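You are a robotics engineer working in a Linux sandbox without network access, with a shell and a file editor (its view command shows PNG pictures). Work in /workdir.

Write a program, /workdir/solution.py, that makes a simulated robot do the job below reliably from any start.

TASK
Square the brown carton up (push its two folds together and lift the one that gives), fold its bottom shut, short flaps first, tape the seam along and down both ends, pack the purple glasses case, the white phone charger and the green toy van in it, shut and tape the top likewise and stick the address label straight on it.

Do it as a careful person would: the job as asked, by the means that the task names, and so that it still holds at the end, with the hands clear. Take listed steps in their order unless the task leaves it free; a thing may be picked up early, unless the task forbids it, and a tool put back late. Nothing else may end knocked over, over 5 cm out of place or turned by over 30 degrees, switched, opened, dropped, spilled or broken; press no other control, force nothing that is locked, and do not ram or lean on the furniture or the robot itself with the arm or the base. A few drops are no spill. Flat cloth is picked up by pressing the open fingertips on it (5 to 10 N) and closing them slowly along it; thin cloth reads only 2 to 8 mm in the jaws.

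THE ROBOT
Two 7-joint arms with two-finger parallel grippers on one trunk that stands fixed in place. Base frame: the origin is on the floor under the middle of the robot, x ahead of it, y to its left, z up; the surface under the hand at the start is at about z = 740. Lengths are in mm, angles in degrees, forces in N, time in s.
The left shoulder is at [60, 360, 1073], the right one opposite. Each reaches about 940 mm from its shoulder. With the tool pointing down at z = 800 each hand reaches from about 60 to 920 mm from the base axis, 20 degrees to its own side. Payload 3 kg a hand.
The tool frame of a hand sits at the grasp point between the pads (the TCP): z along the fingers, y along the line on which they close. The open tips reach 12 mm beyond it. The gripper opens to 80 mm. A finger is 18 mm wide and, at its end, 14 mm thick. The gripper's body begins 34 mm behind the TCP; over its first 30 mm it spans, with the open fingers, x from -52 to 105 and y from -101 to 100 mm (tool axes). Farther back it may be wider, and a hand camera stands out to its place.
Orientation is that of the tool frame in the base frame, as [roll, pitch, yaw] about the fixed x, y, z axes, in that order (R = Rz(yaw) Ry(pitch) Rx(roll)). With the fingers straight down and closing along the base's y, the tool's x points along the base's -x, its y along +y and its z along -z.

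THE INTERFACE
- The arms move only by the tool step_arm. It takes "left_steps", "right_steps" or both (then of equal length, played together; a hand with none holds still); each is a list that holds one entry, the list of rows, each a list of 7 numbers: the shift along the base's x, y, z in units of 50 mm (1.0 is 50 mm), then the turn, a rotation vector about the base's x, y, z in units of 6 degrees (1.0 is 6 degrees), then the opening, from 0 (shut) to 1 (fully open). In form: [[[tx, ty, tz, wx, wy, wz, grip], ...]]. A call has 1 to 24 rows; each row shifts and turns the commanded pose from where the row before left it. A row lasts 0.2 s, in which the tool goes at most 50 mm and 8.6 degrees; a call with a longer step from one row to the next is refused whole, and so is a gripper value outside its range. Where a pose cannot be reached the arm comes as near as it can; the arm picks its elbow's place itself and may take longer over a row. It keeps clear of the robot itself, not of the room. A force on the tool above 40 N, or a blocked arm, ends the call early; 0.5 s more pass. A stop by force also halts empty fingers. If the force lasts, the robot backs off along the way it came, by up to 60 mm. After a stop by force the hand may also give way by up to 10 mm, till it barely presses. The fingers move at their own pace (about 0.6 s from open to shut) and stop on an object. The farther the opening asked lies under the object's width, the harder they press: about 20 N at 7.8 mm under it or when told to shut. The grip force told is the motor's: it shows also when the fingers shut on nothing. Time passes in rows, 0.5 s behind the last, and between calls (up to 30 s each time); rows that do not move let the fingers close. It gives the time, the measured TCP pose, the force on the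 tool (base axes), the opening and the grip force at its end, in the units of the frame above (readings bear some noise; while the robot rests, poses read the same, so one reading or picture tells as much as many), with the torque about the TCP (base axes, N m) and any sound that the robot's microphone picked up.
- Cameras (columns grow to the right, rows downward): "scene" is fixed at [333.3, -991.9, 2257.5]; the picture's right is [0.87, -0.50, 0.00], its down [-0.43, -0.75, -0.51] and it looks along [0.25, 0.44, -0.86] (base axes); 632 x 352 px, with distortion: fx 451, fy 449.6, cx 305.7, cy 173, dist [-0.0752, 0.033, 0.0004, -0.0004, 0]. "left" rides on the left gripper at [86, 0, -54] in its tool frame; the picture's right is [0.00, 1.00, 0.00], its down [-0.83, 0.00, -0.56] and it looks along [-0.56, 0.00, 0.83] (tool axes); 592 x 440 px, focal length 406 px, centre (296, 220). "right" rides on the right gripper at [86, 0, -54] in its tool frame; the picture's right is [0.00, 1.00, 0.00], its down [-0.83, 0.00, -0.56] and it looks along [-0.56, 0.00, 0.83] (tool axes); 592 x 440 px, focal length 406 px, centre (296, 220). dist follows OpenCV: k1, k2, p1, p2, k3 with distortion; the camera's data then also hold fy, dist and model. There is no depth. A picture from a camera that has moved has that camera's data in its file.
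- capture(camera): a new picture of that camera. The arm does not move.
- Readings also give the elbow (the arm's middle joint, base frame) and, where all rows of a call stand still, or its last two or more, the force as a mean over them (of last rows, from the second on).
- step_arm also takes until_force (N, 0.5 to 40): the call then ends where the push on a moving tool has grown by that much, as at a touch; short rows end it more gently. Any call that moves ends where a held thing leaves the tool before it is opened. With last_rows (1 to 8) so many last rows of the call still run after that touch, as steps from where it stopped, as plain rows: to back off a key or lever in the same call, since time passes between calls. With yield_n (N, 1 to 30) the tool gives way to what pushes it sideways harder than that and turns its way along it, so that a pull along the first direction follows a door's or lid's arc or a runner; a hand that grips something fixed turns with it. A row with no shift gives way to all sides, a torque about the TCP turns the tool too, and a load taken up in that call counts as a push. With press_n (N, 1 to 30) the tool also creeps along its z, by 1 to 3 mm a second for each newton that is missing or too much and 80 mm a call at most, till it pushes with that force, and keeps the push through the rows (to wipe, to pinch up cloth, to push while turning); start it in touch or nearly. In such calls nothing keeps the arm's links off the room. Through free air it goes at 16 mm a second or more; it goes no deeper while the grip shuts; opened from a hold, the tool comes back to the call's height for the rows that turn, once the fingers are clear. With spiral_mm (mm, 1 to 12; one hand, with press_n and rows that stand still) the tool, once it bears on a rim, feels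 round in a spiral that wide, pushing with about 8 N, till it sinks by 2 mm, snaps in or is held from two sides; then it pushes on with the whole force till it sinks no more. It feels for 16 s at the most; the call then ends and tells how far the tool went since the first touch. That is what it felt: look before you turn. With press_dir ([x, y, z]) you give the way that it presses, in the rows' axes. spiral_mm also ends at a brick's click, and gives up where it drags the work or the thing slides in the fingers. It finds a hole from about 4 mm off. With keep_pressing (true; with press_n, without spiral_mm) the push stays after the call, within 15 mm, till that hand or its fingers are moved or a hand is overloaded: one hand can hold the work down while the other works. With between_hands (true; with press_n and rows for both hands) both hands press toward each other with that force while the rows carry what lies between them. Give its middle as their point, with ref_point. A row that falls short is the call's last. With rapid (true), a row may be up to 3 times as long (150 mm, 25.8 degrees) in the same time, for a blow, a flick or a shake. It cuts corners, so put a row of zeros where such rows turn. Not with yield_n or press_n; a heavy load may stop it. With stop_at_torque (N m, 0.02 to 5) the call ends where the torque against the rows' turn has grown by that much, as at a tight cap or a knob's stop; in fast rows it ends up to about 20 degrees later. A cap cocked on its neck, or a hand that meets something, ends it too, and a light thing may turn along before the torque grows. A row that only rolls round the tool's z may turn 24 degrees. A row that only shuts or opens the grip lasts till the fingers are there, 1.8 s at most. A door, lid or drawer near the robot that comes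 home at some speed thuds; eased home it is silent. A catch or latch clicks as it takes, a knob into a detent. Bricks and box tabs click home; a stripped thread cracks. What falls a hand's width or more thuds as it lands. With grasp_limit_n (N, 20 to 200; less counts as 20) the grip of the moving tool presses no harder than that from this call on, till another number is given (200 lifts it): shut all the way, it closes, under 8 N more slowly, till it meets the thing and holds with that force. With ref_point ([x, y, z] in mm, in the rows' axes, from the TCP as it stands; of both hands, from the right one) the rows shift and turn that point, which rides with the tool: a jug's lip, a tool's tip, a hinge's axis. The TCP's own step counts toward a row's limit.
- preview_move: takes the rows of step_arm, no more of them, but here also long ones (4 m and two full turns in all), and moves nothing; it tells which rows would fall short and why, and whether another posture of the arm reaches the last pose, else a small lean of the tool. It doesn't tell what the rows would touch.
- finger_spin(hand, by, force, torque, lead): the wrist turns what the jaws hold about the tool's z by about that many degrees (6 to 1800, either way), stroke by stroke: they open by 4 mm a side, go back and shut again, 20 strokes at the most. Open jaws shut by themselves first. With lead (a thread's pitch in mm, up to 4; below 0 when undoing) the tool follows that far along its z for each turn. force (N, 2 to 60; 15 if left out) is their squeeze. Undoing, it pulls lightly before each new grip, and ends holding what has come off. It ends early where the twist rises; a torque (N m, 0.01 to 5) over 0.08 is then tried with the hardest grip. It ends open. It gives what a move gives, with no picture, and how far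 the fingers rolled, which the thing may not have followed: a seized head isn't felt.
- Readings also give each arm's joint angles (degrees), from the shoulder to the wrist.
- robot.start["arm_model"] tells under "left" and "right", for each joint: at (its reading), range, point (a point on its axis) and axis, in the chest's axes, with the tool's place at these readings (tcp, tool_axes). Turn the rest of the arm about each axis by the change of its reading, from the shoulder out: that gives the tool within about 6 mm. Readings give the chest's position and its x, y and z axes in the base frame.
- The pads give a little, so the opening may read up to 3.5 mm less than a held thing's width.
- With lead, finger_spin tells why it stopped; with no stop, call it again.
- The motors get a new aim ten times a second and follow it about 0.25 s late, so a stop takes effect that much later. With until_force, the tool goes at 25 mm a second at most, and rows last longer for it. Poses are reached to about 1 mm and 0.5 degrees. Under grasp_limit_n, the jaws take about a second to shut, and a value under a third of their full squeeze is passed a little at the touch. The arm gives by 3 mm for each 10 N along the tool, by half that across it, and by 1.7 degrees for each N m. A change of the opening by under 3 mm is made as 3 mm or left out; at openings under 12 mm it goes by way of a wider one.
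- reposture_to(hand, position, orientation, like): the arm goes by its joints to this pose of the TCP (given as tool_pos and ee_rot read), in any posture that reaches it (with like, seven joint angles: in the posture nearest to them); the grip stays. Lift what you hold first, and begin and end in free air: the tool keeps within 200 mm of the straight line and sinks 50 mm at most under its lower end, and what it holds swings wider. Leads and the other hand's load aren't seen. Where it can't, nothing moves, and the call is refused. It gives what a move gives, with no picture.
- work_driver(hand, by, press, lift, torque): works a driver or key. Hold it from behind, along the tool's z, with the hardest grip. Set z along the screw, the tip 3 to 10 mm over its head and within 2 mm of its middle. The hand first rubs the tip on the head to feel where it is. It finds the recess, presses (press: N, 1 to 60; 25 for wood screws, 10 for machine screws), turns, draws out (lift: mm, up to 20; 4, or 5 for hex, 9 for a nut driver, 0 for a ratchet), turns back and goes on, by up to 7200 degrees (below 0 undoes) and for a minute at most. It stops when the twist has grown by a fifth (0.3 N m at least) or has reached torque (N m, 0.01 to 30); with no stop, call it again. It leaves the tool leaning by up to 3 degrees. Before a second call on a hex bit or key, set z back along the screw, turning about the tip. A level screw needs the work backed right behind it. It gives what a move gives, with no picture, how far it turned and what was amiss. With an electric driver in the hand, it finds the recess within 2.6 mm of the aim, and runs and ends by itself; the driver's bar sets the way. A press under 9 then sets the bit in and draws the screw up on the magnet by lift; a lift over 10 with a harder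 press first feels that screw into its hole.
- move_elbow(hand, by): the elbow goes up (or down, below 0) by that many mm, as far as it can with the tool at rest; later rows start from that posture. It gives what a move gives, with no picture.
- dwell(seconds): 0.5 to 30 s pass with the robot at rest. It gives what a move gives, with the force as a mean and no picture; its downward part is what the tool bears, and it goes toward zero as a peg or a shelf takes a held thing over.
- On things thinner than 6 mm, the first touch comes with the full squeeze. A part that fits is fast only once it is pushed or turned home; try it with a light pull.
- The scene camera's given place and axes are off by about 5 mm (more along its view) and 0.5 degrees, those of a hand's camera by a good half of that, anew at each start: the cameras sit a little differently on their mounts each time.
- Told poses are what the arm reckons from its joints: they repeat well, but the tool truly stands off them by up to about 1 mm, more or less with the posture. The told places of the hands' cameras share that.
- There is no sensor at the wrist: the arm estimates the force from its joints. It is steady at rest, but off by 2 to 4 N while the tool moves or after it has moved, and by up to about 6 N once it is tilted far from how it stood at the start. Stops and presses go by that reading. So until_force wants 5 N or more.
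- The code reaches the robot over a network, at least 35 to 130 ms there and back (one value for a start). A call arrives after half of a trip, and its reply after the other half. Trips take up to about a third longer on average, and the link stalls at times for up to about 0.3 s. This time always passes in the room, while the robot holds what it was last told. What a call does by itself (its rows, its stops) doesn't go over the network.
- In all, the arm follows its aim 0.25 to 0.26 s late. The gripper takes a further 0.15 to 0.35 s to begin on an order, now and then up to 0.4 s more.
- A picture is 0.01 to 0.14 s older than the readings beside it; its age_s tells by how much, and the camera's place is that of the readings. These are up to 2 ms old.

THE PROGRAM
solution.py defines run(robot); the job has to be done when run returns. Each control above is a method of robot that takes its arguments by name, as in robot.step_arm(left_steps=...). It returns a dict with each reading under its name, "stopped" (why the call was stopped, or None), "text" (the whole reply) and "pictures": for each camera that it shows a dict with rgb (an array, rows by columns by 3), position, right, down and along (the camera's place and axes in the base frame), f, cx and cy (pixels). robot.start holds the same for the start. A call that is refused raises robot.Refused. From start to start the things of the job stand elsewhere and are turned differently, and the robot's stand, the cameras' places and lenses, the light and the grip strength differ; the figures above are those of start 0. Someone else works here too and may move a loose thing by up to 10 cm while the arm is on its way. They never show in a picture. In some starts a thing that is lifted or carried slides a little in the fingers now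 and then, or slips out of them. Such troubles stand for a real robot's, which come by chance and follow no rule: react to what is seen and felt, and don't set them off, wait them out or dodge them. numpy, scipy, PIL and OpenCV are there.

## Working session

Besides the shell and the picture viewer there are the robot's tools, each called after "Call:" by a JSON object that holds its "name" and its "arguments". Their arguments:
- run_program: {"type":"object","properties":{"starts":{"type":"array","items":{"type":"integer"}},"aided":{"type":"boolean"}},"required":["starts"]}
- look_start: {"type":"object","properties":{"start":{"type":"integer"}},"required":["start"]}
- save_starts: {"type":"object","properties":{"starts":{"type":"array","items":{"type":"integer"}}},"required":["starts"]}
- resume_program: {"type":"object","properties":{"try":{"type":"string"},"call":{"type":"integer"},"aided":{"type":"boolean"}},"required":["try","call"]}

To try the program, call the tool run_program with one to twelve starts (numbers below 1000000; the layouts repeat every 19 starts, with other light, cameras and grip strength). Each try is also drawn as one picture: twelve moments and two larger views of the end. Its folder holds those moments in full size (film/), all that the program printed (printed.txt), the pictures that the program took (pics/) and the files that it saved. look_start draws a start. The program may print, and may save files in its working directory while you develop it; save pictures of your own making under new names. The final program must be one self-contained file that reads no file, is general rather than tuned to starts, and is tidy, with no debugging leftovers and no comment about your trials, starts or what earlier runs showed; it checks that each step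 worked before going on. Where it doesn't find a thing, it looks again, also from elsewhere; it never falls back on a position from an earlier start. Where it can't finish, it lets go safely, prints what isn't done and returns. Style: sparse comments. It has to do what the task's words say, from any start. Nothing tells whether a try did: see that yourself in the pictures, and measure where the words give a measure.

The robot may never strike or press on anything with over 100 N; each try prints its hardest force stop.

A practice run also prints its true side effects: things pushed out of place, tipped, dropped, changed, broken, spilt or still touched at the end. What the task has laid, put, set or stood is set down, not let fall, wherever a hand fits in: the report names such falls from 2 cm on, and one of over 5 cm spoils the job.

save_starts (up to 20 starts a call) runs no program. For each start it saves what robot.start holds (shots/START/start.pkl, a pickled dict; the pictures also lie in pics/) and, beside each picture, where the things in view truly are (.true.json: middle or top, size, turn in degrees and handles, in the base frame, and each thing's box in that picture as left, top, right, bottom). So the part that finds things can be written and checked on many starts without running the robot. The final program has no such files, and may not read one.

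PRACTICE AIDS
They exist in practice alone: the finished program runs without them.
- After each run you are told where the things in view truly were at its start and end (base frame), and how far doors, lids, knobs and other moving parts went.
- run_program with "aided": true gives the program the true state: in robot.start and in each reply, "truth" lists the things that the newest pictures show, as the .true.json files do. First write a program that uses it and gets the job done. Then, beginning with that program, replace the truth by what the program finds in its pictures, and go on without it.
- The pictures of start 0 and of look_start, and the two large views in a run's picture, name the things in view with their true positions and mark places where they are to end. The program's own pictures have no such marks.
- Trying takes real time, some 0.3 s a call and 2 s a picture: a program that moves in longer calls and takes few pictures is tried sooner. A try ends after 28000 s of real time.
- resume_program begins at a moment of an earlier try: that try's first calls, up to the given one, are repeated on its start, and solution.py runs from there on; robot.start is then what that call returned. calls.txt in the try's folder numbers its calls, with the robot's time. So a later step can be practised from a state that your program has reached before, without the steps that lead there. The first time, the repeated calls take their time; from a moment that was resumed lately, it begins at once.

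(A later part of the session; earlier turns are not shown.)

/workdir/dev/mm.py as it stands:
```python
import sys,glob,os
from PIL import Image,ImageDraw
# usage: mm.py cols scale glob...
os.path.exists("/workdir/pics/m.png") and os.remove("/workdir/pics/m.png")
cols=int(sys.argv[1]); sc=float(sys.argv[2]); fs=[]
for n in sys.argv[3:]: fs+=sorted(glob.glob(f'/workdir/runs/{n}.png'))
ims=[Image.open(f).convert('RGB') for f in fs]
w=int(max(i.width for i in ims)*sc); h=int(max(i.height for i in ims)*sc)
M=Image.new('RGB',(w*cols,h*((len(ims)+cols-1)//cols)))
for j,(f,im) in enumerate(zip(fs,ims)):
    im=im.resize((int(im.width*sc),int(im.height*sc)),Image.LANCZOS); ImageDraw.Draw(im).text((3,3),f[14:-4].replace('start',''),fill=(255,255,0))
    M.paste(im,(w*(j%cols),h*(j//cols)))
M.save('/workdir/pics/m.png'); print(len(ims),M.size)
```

```bash
cd /workdir && dev/lg 045 pack_case | cut -c1-190; dev/lg 046 peel_label,stick_label | cut -c1-120; dev/lg 03[6-9] - | cut -c1-200
```

```text
# 045_start9
== pack_case
188 t402 look_from:42 L 719,113,996 F0,0,1 g80 |btf-44 ftf-44 @656,-129,843 tf-1 
189 t407 look_from:42 L 769,278,898 F-1,-1,0 g80 |btf-44 ftf-44 @656,-129,843 tf-1 
   see glasses case 0.90 [785.2 260.5 135. ] true ([785.0, 259.0, 758.0], -45.0, 0) 0.0s
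191 t408 pick:117 L 774,273,822 F-1,-1,-1 g75 |btf-44 ftf-44 @656,-129,843 tf-1 
192 t410 pick:118 L 781,266,799 F-1,-1,0 g75 |btf-44 ftf-44 @656,-129,746 bl-89 
193 t412 pick:118 L 786,261,786 F-2,-1,1 g75 |btf-44 ftf-44 @656,-129,746 bl-89 TOUCH
194 t414 pick:126 L 767,278,841 F-2,-2,-1 g75 |btf-44 ftf-44 @656,-129,843 tf-1 
195 t416 look_from:42 L 768,278,899 F-2,0,0 g80 |btf-44 ftf-44 @656,-129,843 tf-1 
   see glasses case 0.92 [876.2 236.2 136.6] true ([875.0, 237.0, 758.0], -44.0, 0) 0.0s
197 t419 look_from:42 L 859,252,899 F-2,-2,0 g80 |btf-44 ftf-44 @656,-129,843 tf-1 
   see glasses case 0.90 [875.2 237.6 136.1] true ([875.0, 237.0, 758.0], -44.0, 0) 0.0s
199 t420 pick:117 L 862,250,823 F-2,-1,0 g75 |btf-44 ftf-44 @656,-129,843 tf-1 
200 t422 pick:118 L 870,243,800 F-2,-1,-2 g75 |btf-44 ftf-44 @656,-129,843 tf-1 
201 t424 pick:118 L 879,234,768 F-2,-1,0 g75 |btf-44 ftf-44 @656,-129,843 tf-1 
202 t426 pick:119 L 879,233,767 F-1,0,-2 g54 |btf-44 ftf-44 @656,-129,843 tf-1 
203 t428 pick:122 L 863,249,819 F-2,0,-2 g54 |btf-44 ftf-44 @656,-129,843 tf-1 
204 t429 pack:531 L 864,249,983 F0,-2,-2 g54 |btf-44 ftf-44 @656,-129,843 tf-1 
205 t430 look_from:42 R 614,-407,1164 F-1,0,2 g80 |btf-44 ftf-44 @656,-129,843 tf-1 
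   see carton 0.90 [ 658.1 -129.9    0.2  -41.2  -45.3    1.    -1.8] true |btf-44 ftf-44 @656,-129,843 tf-1 0.1s
207 t436 pack:540 L 684,44,983 F1,1,-1 g54 |btf-44 ftf-44 @656,-129,843 tf-1 
208 t440 pack:540 L 657,-136,984 F-1,-1,-2 g54 |btf-44 ftf-44 @656,-129,742 bf-1 
209 t442 pack:545 L 657,-136,812 F-1,-2,-1 g54 |btf-44 ftf-44 @656,-129,742 bf-1 
210 t444 pack:546 L 657,-136,790 F-1,-2,-2 g54 |btf-44 ftf-44 @656,-129,742 bf-1 
211 t444 lower:98 L 656,-136,782 F0,0,-1 g54 |btf-44 ftf-44 @656,-129,742 bf-1 
212 t446 lower:99 L 657,-136,770 F-1,-1,-2 g54 |btf-44 ftf-44 @656,-129,742 bf-1 TOUCH
213 t448 release:130 L 657,-128,790 F0,-2,-2 g65 |btf-44 ftf-44 @656,-129,742 bf-1 
214 t451 pack:556 L 658,-137,1014 F-2,-2,0 g80 |btf-44 ftf-44 @656,-129,742 bf-1 
== done pack_case call 216 site [ 640. -130.    0.] edge 535
# 046_start9
== peel_label
282 t618 look_from:42 L 762,55,954 F-1,-2,2 g80 |btf90 ftf90 ltf90 rtf90 @641,-132,843 tf0 
   see label 0.94 [873.8  55.3  -0.1] true ([875.0, 55.0, 815.0], -90.0, 0) 0.0s
284 t621 peel_label:607 L 801,55,932 F-3,-2,2 g28 |btf90 ftf90 ltf90 rtf90 @641,-132,843 tf0 
285 t623 peel_label:608 L 801,55,824 F-2,-2,2 g28 |btf90 ftf90 ltf90 rtf90 @641,-132,843 tf0 
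286 t625 peel_label:609 L 826,56,822 F-2,-3,0 g28 |btf90 ftf90 ltf90 rtf90 @641,-132,843 tf0 
287 t627 peel_label:610 L 834,55,841 F-4,-1,0 g0 |btf90 ftf90 ltf90 rtf90 @641,-132,843 tf0 
288 t629 peel_label:612 L 823,55,881 F-2,-3,0 g0 |btf90 ftf90 ltf90 rtf90 @641,-132,843 tf0 
289 t632 peel_label:613 L 784,55,991 F-2,-2,1 g0 |btf90 ftf90 ltf90 rtf90 @641,-132,843 tf0 
== done peel_label call 290 site [ 640. -130.    0.] edge 535
== stick_label
291 t636 look_from:42 R 609,-331,1084 F0,0,1 g80 |btf90 ftf90 ltf90 rtf90 @641,-132,843 tf0 
   see carton 0.96 [ 641.7 -131.7   -0.6   88.2   92.2] true |btf90 ftf90 ltf90 rtf90 @641,-132,843 tf0 0.0s
293 t639 stick_label:629 L 600,-174,981 F-3,-1,1 g0 R 710,-335,1027 F1,0,2 g80 |btf90 ftf90 ltf90 rtf90 @641,-132,843 tf
294 t640 stick_label:630 L 601,-174,933 F-3,-2,1 g0 |btf90 ftf90 ltf90 rtf90 @641,-132,843 tf0 
295 t644 stick_label:631 L 588,-174,871 F-1,-3,-1 g0 |btf90 ftf90 ltf90 rtf90 @638,-132,843 tf-1 
296 t646 stick_label:632 R 668,-243,866 F1,0,1 g80 |btf90 ftf90 ltf90 rtf90 @638,-132,843 tf-1 
297 t648 stick_label:633 R 667,-242,859 F-4,-3,15 g80 |btf90 ftf90 ltf90 rtf90 @638,-131,843 tf-1 
298 t653 stick_label:634 L 527,-174,863 F0,-3,3 g14 |btf90 ftf90 ltf90 rtf90 @638,-131,843 tf-1 
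299 t655 stick_label:635 L 497,85,991 F-1,-2,1 g14 |btf90 ftf90 ltf90 rtf90 @638,-131,843 tf-1 
300 t656 stick_label:637 R 668,-242,883 F2,0,1 g80 |btf90 ftf90 ltf90 rtf90 @638,-131,843 tf-1 
301 t658 stick_label:639 R 664,-174,864 F1,0,1 g30 |btf90 ftf90 ltf90 rtf90 @638,-131,843 tf-1 
302 t661 stick_label:640 R 664,-175,882 F2,2,0 g30 |btf90 ftf90 ltf90 rtf90 @638,-131,843 tf-1 
303 t662 stick_label:639 R 626,-174,864 F0,0,1 g30 |btf90 ftf90 ltf90 rtf90 @638,-131,843 tf-1 
304 t665 stick_label:640 R 626,-174,882 F1,0,1 g30 |btf90 ftf90 ltf90 rtf90 @638,-131,843 tf-1 
305 t666 stick_label:639 R 600,-174,864 F2,0,1 g30 |btf90 ftf90 ltf90 rtf90 @638,-131,843 tf-1 
306 t670 stick_label:640 R 600,-174,883 F1,0,2 g30 |btf90 ftf90 ltf90 rtf90 @638,-131,843 tf-1 
307 t671 stick_label:639 R 578,-174,864 F1,1,2 g30 |btf90 ftf90 ltf90 rtf90 @638,-131,843 tf-1 
308 t674 stick_label:640 R 578,-174,883 F1,2,2 g30 |btf90 ftf90 ltf90 rtf90 @638,-131,843 tf-1 
309 t678 look_from:42 L 599,-25,1083 F-1,0,1 g80 R 597,-324,1085 F0,-1,3 g80 |btf90 ftf90 ltf90 rtf90 @638,-131,843 tf-1
   see label 0.83 [ 628.6 -173.7   -1.1] true ([628.0, -175.0, 845.0], -91.0, 0) 0.0s
== done stick_label call 312 site [ 640. -130.    0.] edge 535

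# 036_start11
None    stopped: stopped in row 20 (right hand): the arm was blocked (hand on something outside); the commanded pose is now the measured one
# 036_start12
None    stopped: stopped in row 19 (right hand): the arm was blocked (hand on something outside); the commanded pose is now the measured one
# 036_start5
None    stopped: stopped in row 19 (right hand): the arm was blocked (hand on something outside); the commanded pose is now the measured one
# 037_start11
None    stopped: stopped in row 16 (left hand): the force on the tool passed its limit at 40 N (the readings are from after the stop); the commande
# 037_start12
# 037_start5
None    stopped: stopped in row 16 (left hand): the held thing left the tool; the commanded pose is now the measured one
# 038_start13
square    see carton 0.47 [ 648.3 -130.2  -90.5   24.6] true |lw25 @648,-128,927 bf89 0.1s
square    see carton 0.49 [ 648.6 -131.5  -90.7   24.8] true |lw25 @648,-128,927 bf89 0.1s
square    see carton 0.48 [ 648.8 -132.   -90.5   24.6] true |lw25 @648,-128,927 bf89 0.1s
square    see carton 0.48 [ 648.4 -130.9  -90.8   24.6] true |lw25 @648,-128,927 bf89 0.1s
square    see carton 0.46 [ 648.4 -129.7  -90.8   24.6] true |lw25 @648,-128,927 bf89 0.1s
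square FAILED the carton could not be located
 survey:4 clear_table:16 open_carton:41 stand_up:50
# 038_start17
survey    see label 0.76 [874.  -40.2   0.3] true ([875.0, -45.0, 815.0], -90.0, 0) 0.1s
clear_table    see toy van 0.52 [673.4 -63.7 -31. ] true ([781.0, -38.0, 759.0], -8.0, 0) 0.1s
clear_table    see toy van 0.45 [674.2 -84.5 274.4] true ([781.0, -38.0, 759.0], -8.0, 0) 0.1s
clear_table FAILED the toy van could not be located
 survey:4
# 038_start9
survey    see label 0.43 [871.   53.8  -0.6] true ([875.0, 55.0, 815.0], -90.0, 0) 0.1s
survey    see label 0.44 [871.1  54.5  -0.1] true ([875.0, 55.0, 815.0], -90.0, 0) 0.1s
survey    see label 0.40 [908.1 337.6  -1.3] true ([875.0, 55.0, 815.0], -90.0, 0) 0.1s
survey    see label 0.69 [872.2  58.4   4.2] true ([875.0, 55.0, 815.0], -90.0, 0) 0.1s
square    see carton 0.54 [ 646.7 -128.5  -90.1   24.8] true |lw26 @646,-130,927 bf-90 0.1s
square    see carton 0.54 [ 646.4 -128.3  -90.3   24.9] true |lw26 @646,-130,927 bf-90 0.1s
square    see carton 0.56 [ 646.5 -128.7  -90.2   24.9] true |lw26 @646,-130,927 bf-90 0.1s
square    see carton 0.55 [ 646.6 -128.2  -90.2   24.7] true |lw26 @646,-130,927 bf-90 0.1s
square    see carton 0.55 [ 646.4 -128.4  -90.2   24.9] true |lw26 @646,-130,927 bf-90 0.1s
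square FAILED the carton could not be located
 survey:13 clear_table:25 open_carton:47 stand_up:56
# 039_start16
tape_bottom FAILED the tape was not cut
 survey:4 clear_table:16 open_carton:46 stand_up:56 square:69 fold_bottom_short_flaps:83 fold_bottom_long_flaps:94
# 039_start17
survey    see label 0.75 [872.2 -40.3   0.2] true ([875.0, -45.0, 815.0], -90.0, 0) 0.1s
tape_bottom FAILED the tape was not cut
 survey:4 clear_table:28 open_carton:48 stand_up:58 square:68 fold_bottom_short_flaps:82 fold_bottom_long_flaps:93
# 039_start9
tape_bottom FAILED the tape was not cut
 survey:4 clear_table:16 open_carton:36 stand_up:46 square:56 fold_bottom_short_flaps:70 fold_bottom_long_flaps:81
```

```bash
cd /workdir && dev/lg 039_start16 | cut -c1-170 | head -120
```

```text
# 039_start16
== survey
1 t2 look_from:42 L 536,110,1176 F1,-1,-1 g80 R 536,-431,1176 F1,-1,4 g80 |  
   see carton 0.95 [ 731.1 -303.4  -63.9    1.6] true |  0.6s
   see tape gun 0.94 [ 795.2 -632.4   -0.6] true |  0.1s
   see label 0.82 [844.3  55.9 -29.9] true ([843.0, 54.0, 815.0], -120.0, 0) 0.1s
   see glasses case 0.95 [658.8  -8.6 169.3] true ([657.0, -10.0, 758.0], -11.0, 0) 0.1s
   see toy van 0.88 [725.  132.4   4.7] true ([722.0, 131.0, 759.0], 5.0, 0) 0.1s
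   see charger 0.93 [646.1 224.6 136.8] true ([638.0, 228.0, 754.0], 46.0, 0) 0.1s
== done survey call 4 site [ 640. -130.    0.] edge 530
== clear_table
5 t7 look_from:42 L 652,-7,902 F2,-2,-2 g80 | @684,-325,747 bf-64 
   see glasses case 0.93 [659.  -10.  169.2] true ([657.0, -10.0, 758.0], -11.0, 0) 0.0s
7 t8 pick:117 L 660,-10,829 F1,-1,-1 g75 | @684,-325,747 bf-64 
8 t10 pick:118 L 655,-9,803 F1,0,0 g75 | @684,-325,747 bf-64 
9 t12 pick:118 L 649,-8,769 F2,0,0 g75 | @684,-325,747 bf-64 
10 t14 pick:119 L 649,-8,768 F2,-1,-2 g54 | @684,-325,747 bf-64 
11 t15 pick:122 L 658,-10,822 F1,-1,-1 g54 | @684,-325,747 bf-64 
12 t19 park:141 L 800,267,824 F2,-2,-2 g54 |  
13 t20 lower:98 L 793,273,780 F1,0,-2 g54 |  
14 t21 lower:99 L 794,273,769 F2,0,-1 g54 |  TOUCH
15 t24 release:130 L 800,265,828 F2,0,0 g75 |  
== done clear_table call 16 site [ 640. -130.    0.] edge 530
== open_carton
17 t28 drag:175 L 559,200,1050 F1,-1,-2 g80 |  
18 t30 look_from:42 R 622,-303,1070 F0,-1,1 g80 | @684,-325,747 bf-64 
   see carton 0.98 [ 729.  -301.2  -63.9    2.3] true | @684,-325,747 bf-64 0.1s
20 t33 drag:177 R 729,-301,786 F0,0,2 g80 | @684,-325,747 bf-64 
21 t34 drag:178 R 728,-302,765 F-4,-1,12 g80 | @686,-325,747 bf-64 
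22 t37 drag:179 R 662,-242,765 F4,-3,10 g80 | @628,-276,747 bf-65 
23 t39 drag:180 R 659,-241,890 F1,0,2 g80 | @627,-275,747 bf-65 
24 t42 look_from:42 L 562,-41,930 F2,0,0 g80 R 760,-445,929 F0,-1,4 g80 | @627,-275,747 bf-65 
   see carton 0.95 [ 674.3 -254.   -65.3    2. ] true | @627,-275,747 bf-65 0.1s
27 t44 open_carton:193 L 579,-50,794 F1,1,-1 g60 R 769,-458,800 F0,-1,3 g60 | @627,-275,747 bf-65 
28 t45 open_carton:194 L 579,-50,754 F0,-1,-1 g60 R 769,-458,760 F-1,0,4 g60 | @627,-275,747 bf-65 
29 t46 open_carton:196 L 584,-60,754 F-2,9,2 g60 R 764,-450,762 F3,-8,3 g60 | @628,-276,747 bf-65 
30 t50 open_carton:199 L 674,-29,754 F0,0,-1 g60 R 674,-478,760 F0,0,2 g60 | @602,-253,747 bf-90 
31 t52 look_from:42 L 673,-29,930 F1,0,-2 g80 R 674,-478,930 F-1,-3,2 g80 | @606,-253,747 bl-90 
   see carton 0.94 [ 653.7 -253.5  -90.7    1.9] true | @606,-253,747 bl-90 0.1s
34 t54 look_from:42 L 655,-28,930 F1,1,0 g80 R 651,-478,930 F2,0,2 g80 | @602,-253,747 bf-90 
   see carton 0.95 [ 653.4 -254.3  -90.7    2. ] true | @602,-253,747 bf-90 0.1s
37 t56 open_carton:193 L 655,-30,794 F2,-2,-1 g60 R 650,-479,800 F1,-3,2 g60 | @602,-253,747 bf-90 
38 t57 open_carton:194 L 656,-29,754 F0,2,5 g60 R 651,-479,761 F1,-2,4 g60 | @602,-253,747 bf-90 
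39 t59 open_carton:201 L 660,-40,754 F0,29,5 g60 R 650,-469,762 F0,-29,3 g60 |lw3 @604,-254,748 bf89 
40 t63 open_carton:202 L 659,-40,754 F4,12,2 g60 R 651,-459,814 F0,-15,4 g60 |lw21 @604,-248,774 bf89 
41 t68 open_carton:205 L 657,-37,755 F4,6,5 g60 R 652,-395,895 F-1,-6,8 g60 |lw57 @603,-217,816 bf89 
42 t72 open_carton:205 L 655,-20,754 F1,0,0 g60 R 649,-481,804 F0,-2,1 g60 |lw16 @602,-250,767 bf89 
43 t74 look_from:42 L 655,-29,930 F1,-1,-1 g80 R 650,-471,930 F-2,-1,3 g80 |lw16 @602,-250,767 bf89 
   see carton 0.95 [ 653.6 -252.1  -91.3   15.9] true |lw16 @602,-250,767 bf89 0.1s
== done open_carton call 46 site [ 640. -130.    0.] edge 530
== stand_up
47 t80 stand_up:224 L 579,270,1150 F2,-1,-1 g80 R 502,-320,800 F-1,-2,2 g50 |lw16 @602,-250,767 bf89 
48 t82 stand_up:226 R 547,-321,800 F-2,-3,3 g50 |lw16 @602,-250,767 bf89 
49 t84 stand_up:227 R 551,-320,843 F0,-2,3 g3 |bbf-26 @601,-248,794 bf88 
50 t89 stand_up:235 R 617,-292,1022 F-2,-4,0 g3 |bbf-9 lw30 @576,-229,948 bf88 
51 t90 stand_up:238 R 681,-194,1020 F1,-2,1 g3 |bbf-9 lw29 @639,-131,946 bf-90 
52 t91 stand_up:239 R 682,-194,1007 F1,-1,2 g3 |bbf-9 lw29 @640,-131,934 bf-90 
53 t93 stand_up:240 R 682,-196,996 F0,-2,5 g3 |bbf-4 lw21 @650,-128,928 bf-90 TOUCH
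54 t96 stand_up:241 R 682,-196,1145 F-1,-2,3 g30 |bbf-7 lw21 @660,-126,927 bf89 
55 t99 stand_up:242 R 610,-390,1241 F-1,-1,3 g30 |bbf-7 lw21 @660,-126,927 bf89 
== done stand_up call 56 site [ 640. -130.    0.] edge 530
== square
57 t101 look_from:42 L 610,80,1248 F2,0,-1 g80 R 610,-340,1248 F-1,-1,3 g80 |bbf-7 lw21 @660,-126,927 bf89 
   see carton 0.83 [ 665.9 -131.5  -89.9   22. ] true |bbf-7 lw21 @660,-126,927 bf89 0.1s
60 t103 look_from:42 L 636,79,1249 F1,0,0 g80 R 636,-341,1248 F-1,0,0 g80 |bbf-7 lw21 @660,-126,927 bf89 
   see carton 0.82 [ 665.4 -133.   -90.3   22.9] true |bbf-7 lw21 @660,-126,927 bf89 0.1s
63 t105 square:255 L 679,-38,1058 F1,0,1 g44 R 653,-228,1057 F0,-3,3 g44 |bbf-7 lw21 @660,-126,927 bf89 
64 t107 square:256 L 679,-37,990 F2,0,0 g44 R 652,-228,989 F-1,-2,4 g44 |bbf-7 lw21 @660,-126,927 bf89 
65 t110 square:257 L 678,-38,989 F0,0,0 g3 R 652,-228,988 F-3,-2,3 g3 |bbf-7 lw23 @662,-126,927 bf-90 
66 t115 square:268 L 708,-1,992 F0,-2,0 g3 R 571,-260,992 F-1,0,1 g3 |bbf-7 lbf-6 lw135 rbf-6 @633,-133,931 bf68 
67 t120 square:268 L 668,47,958 F0,2,1 g3 R 612,-286,979 F1,0,6 g3 |bbf-7 lbf-58 lw90 rbf-31 @633,-130,927 bf-90 
68 t122 square:268 L 669,25,980 F1,0,-2 g3 R 612,-253,989 F-2,-2,2 g3 |bbf-7 lbf-30 lw90 @632,-130,927 bf-90 
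== done square call 69 site [ 640. -130.    0.] edge 530
== fold_bottom_short_flaps
70 t124 fold_bottom_short_flaps:291 R 612,-245,988 F1,-3,2 g17 |bbf-7 lbf-30 lw90 @633,-130,927 bf-90 
71 t127 tuck:282 R 612,-178,938 F-1,-1,7 g40 |bbf-7 lbf-30 lw90 rbf89 @634,-129,927 bf-89 
72 t131 tuck:283 R 612,-225,887 F0,2,4 g0 |bbf-7 lbf-31 lw90 rbf163 @634,-134,927 bf-89 
73 t135 tuck:284 R 612,-233,1051 F0,-1,3 g0 |bbf-7 lbf-30 lw89 rbf86 @636,-130,927 bf-89 
74 t141 fold_bottom_short_flaps:294 R 553,-226,993 F-3,-2,3 g3 |bbf-7 lbf-30 lw89 rbf86 @636,-130,927 bf-88 
75 t142 fold_bottom_short_flaps:298 L 669,-8,989 F3,1,-1 g3 |bbf-7 lw88 rbf86 @636,-131,927 bf-88 
76 t143 fold_bottom_short_flaps:299 L 668,-16,988 F1,2,-2 g17 |bbf-7 lbf-3 lw88 rbf86 @640,-135,927 bf-90 
77 t147 tuck:282 L 668,-84,940 F0,-1,7 g39 |bbf-7 lbf87 lw88 rbf86 @641,-136,927 bf89 
78 t151 tuck:283 L 667,-34,888 F0,-5,0 g0 |bbf-7 lbf161 lw92 rbf86 @640,-124,928 bf-89 
79 t155 tuck:284 L 668,-28,1052 F0,-1,-1 g0 |bbf-7 lbf84 lw88 rbf86 @640,-134,927 bf-90 
80 t158 fold_bottom_short_flaps:301 L 620,131,1059 F0,0,-1 g40 |bbf-7 lbf84 lw88 rbf86 @640,-134,927 bf-90 
81 t163 fold_bottom_short_flaps:302 R 554,-131,991 F-1,-1,3 g3 |bbf-7 lbf84 lw88 rbf86 @640,-135,927 bf-90 
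82 t168 fold_bottom_short_flaps:307 R 640,-218,991 F-1,-2,2 g3 |bbf-7 lbf84 lw88 rbf86 @644,-131,927 bf0 
== done fold_bottom_short_flaps call 83 site [ 640. -130.    0.] edge 530
== fold_bottom_long_flaps
84 t170 fold_long_flaps:331 L 641,20,1051 F1,0,-2 g50 |bbf-7 lbf84 lw88 rbf86 @644,-131,927 bf-1 
85 t171 fold_long_flaps:332 L 640,6,998 F1,2,-1 g50 |bbf-7 lbf84 lw88 rbf86 @644,-131,927 bf-1 
86 t175 fold_long_flaps:333 L 641,-84,946 F1,3,8 g50 |bbf87 btf3 lbf90 lw89 rbf90 @642,-133,927 bf0 
87 t176 fold_long_flaps:334 L 641,-84,944 F2,1,8 g50 |bbf90 btf3 lbf90 lw89 rbf90 @642,-132,927 bf0 
88 t179 fold_long_flaps:325 R 639,-218,1061 F0,-2,2 g30 |bbf90 btf3 lbf90 lw89 rbf90 @642,-133,927 bf0 
89 t182 fold_long_flaps:331 R 639,-281,1051 F0,-4,1 g50 |bbf90 btf3 lbf90 lw89 rbf90 @642,-133,927 bf0 
90 t183 fold_long_flaps:332 R 639,-264,999 F0,-3,4 g50 |bbf90 btf3 lbf90 lw89 rbf90 @642,-133,927 bf0 
91 t187 fold_long_flaps:333 R 641,-176,945 F2,-3,8 g50 |bbf90 btf4 fbf88 lbf90 lw89 rbf90 @642,-132,927 bf0 
92 t188 fold_long_flaps:334 R 640,-176,943 F1,-2,12 g50 |bbf90 btf4 fbf90 lbf90 lw89 rbf90 @642,-132,927 bf0 
93 t190 fold_long_flaps:335 L 640,-82,1027 F3,2,0 g50 R 640,-178,1027 F0,-1,3 g50 |bbf53 fbf46 lbf88 lw88 rbf89 @642,-130,927 bf0 
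== done fold_bottom_long_flaps call 94 site [ 640. -130.    0.] edge 530
== tape_bottom
95 t192 look_from:42 L 611,22,1166 F1,0,0 g80 R 610,-281,1166 F0,-2,3 g80 |bbf53 fbf46 lbf88 lw88 rbf89 @642,-130,927 bf0 
   see carton 0.94 [ 644.5 -132.1   -0.5   51.3   49.6] true |bbf53 fbf46 lbf88 lw88 rbf89 @642,-130,927 bf0 0.1s
98 t195 tape:407 L 565,-131,1026 F0,0,-1 g80 R 610,-411,1167 F2,-2,3 g80 |bbf53 fbf46 lbf88 lw88 rbf89 @642,-130,927 bf0 
99 t198 tape:408 L 565,-131,942 F1,-1,11 g79 |bbf90 fbf89 lbf90 lw88 rbf90 @642,-130,927 bf0 
100 t202 look_from:42 R 710,-659,937 F1,0,2 g80 |bbf90 fbf90 lbf90 lw88 rbf90 @642,-130,927 bf0 
   see tape gun 0.92 [ 795.  -634.6   -1. ] true ([762.0, -644.0, 769.0], -1.0, 0) 0.0s
102 t203 take_gun:375 R 720,-661,828 F-1,-2,2 g50 |bbf90 fbf90 lbf90 lw88 rbf90 @642,-130,927 bf0 
103 t206 take_gun:376 R 720,-661,767 F-1,-3,2 g50 |bbf90 fbf90 lbf90 lw88 rbf90 @642,-130,927 bf0 
104 t208 take_gun:377 R 720,-661,768 F-1,-3,4 g22 |bbf90 fbf90 lbf90 lw88 rbf90 @642,-130,927 bf0 
105 t210 take_gun:380 R 720,-661,898 F-1,-2,-3 g22 |bbf90 fbf90 lbf90 lw88 rbf90 @642,-130,927 bf0 
106 t215 tape:412 R 849,-170,1058 F-2,-1,-3 g22 |bbf90 fbf90 lbf90 lw88 rbf90 @642,-130,927 bf0 
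107 t216 tape:412 R 850,-136,1049 F-1,-1,-1 g22 |bbf90 fbf90 lbf90 lw88 rbf90 @642,-131,927 bf0 
108 t218 tape:415 R 835,-134,1047 F-2,0,-3 g22 |bbf90 fbf90 lbf90 lw88 rbf90 @642,-130,927 bf0 
109 t222 tape:416 R 815,-135,1120 F-1,-1,-2 g22 |bbf90 fbf90 lbf90 lw88 rbf90 @642,-130,927 bf0 
110 t225 tape:417 R 768,-134,1125 F0,-2,8 g22 |bbf90 fbf90 lbf90 lw88 rbf90 @642,-130,927 bf0 heard: rip
111 t227 tape:418 R 724,-134,1126 F-1,-2,12 g22 |bbf90 fbf90 lbf90 lw88 rbf90 @642,-130,927 bf0 heard: rip
112 t233 tape:423 L 645,-66,947 F1,1,1 g80 |bbf90 fbf90 lbf90 lw88 rbf90 @642,-130,927 bf0 
113 t234 tape:425 L 644,-66,944 F0,3,10 g80 |bbf90 fbf90 lbf90 lw88 rbf90 @642,-130,927 bf0 
114 t239 tape:426 R 548,-132,1080 F-2,-1,4 g22 |bbf90 fbf90 lbf91 lw88 rbf92 @642,-130,927 bf0 heard: rip
```

```bash
cd /workdir && ls runs/040*/*.png runs/042*/*.png runs/043*/*.png | tr '\n' ' '; python3 dev/mm.py 2 1 '040*/v116r' '042*/v159r' '046*/v281s' '046*/v292r'
```

```text
runs/040_start9/film.png runs/040_start9/v083l.png runs/040_start9/v084r.png runs/040_start9/v088r.png runs/040_start9/v116r.png runs/040_start9/v118s.png runs/040_start9/v120l.png runs/040_start9/v121r.png runs/040_start9/v127s.png runs/040_start9/v128l.png runs/040_start9/v129r.png runs/042_start9/film.png runs/042_start9/v120l.png runs/042_start9/v121r.png runs/042_start9/v125r.png runs/042_start9/v159r.png runs/042_start9/v161l.png runs/042_start9/v162r.png runs/042_start9/v193s.png runs/042_start9/v194l.png runs/042_start9/v195r.png runs/043_start9/film.png runs/043_start9/v120l.png runs/043_start9/v121r.png runs/043_start9/v131s.png runs/043_start9/v134l.png runs/043_start9/v135r.png runs/043_start9/v140l.png runs/043_start9/v141r.png runs/043_start9/v142s.png runs/043_start9/v144l.png runs/043_start9/v152r.png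 runs/043_start9/v164l.png runs/043_start9/v165s.png runs/043_start9/v167l.png runs/043_start9/v175r.png runs/043_start9/v186l.png runs/043_start9/v187s.png runs/043_start9/v190l.png runs/043_start9/v196l.png runs/043_start9/v198l.png runs/043_start9/v206r.png runs/043_start9/v208r.png runs/043_start9/v217l.png runs/043_start9/v218s.png 4 (1264, 880)
```

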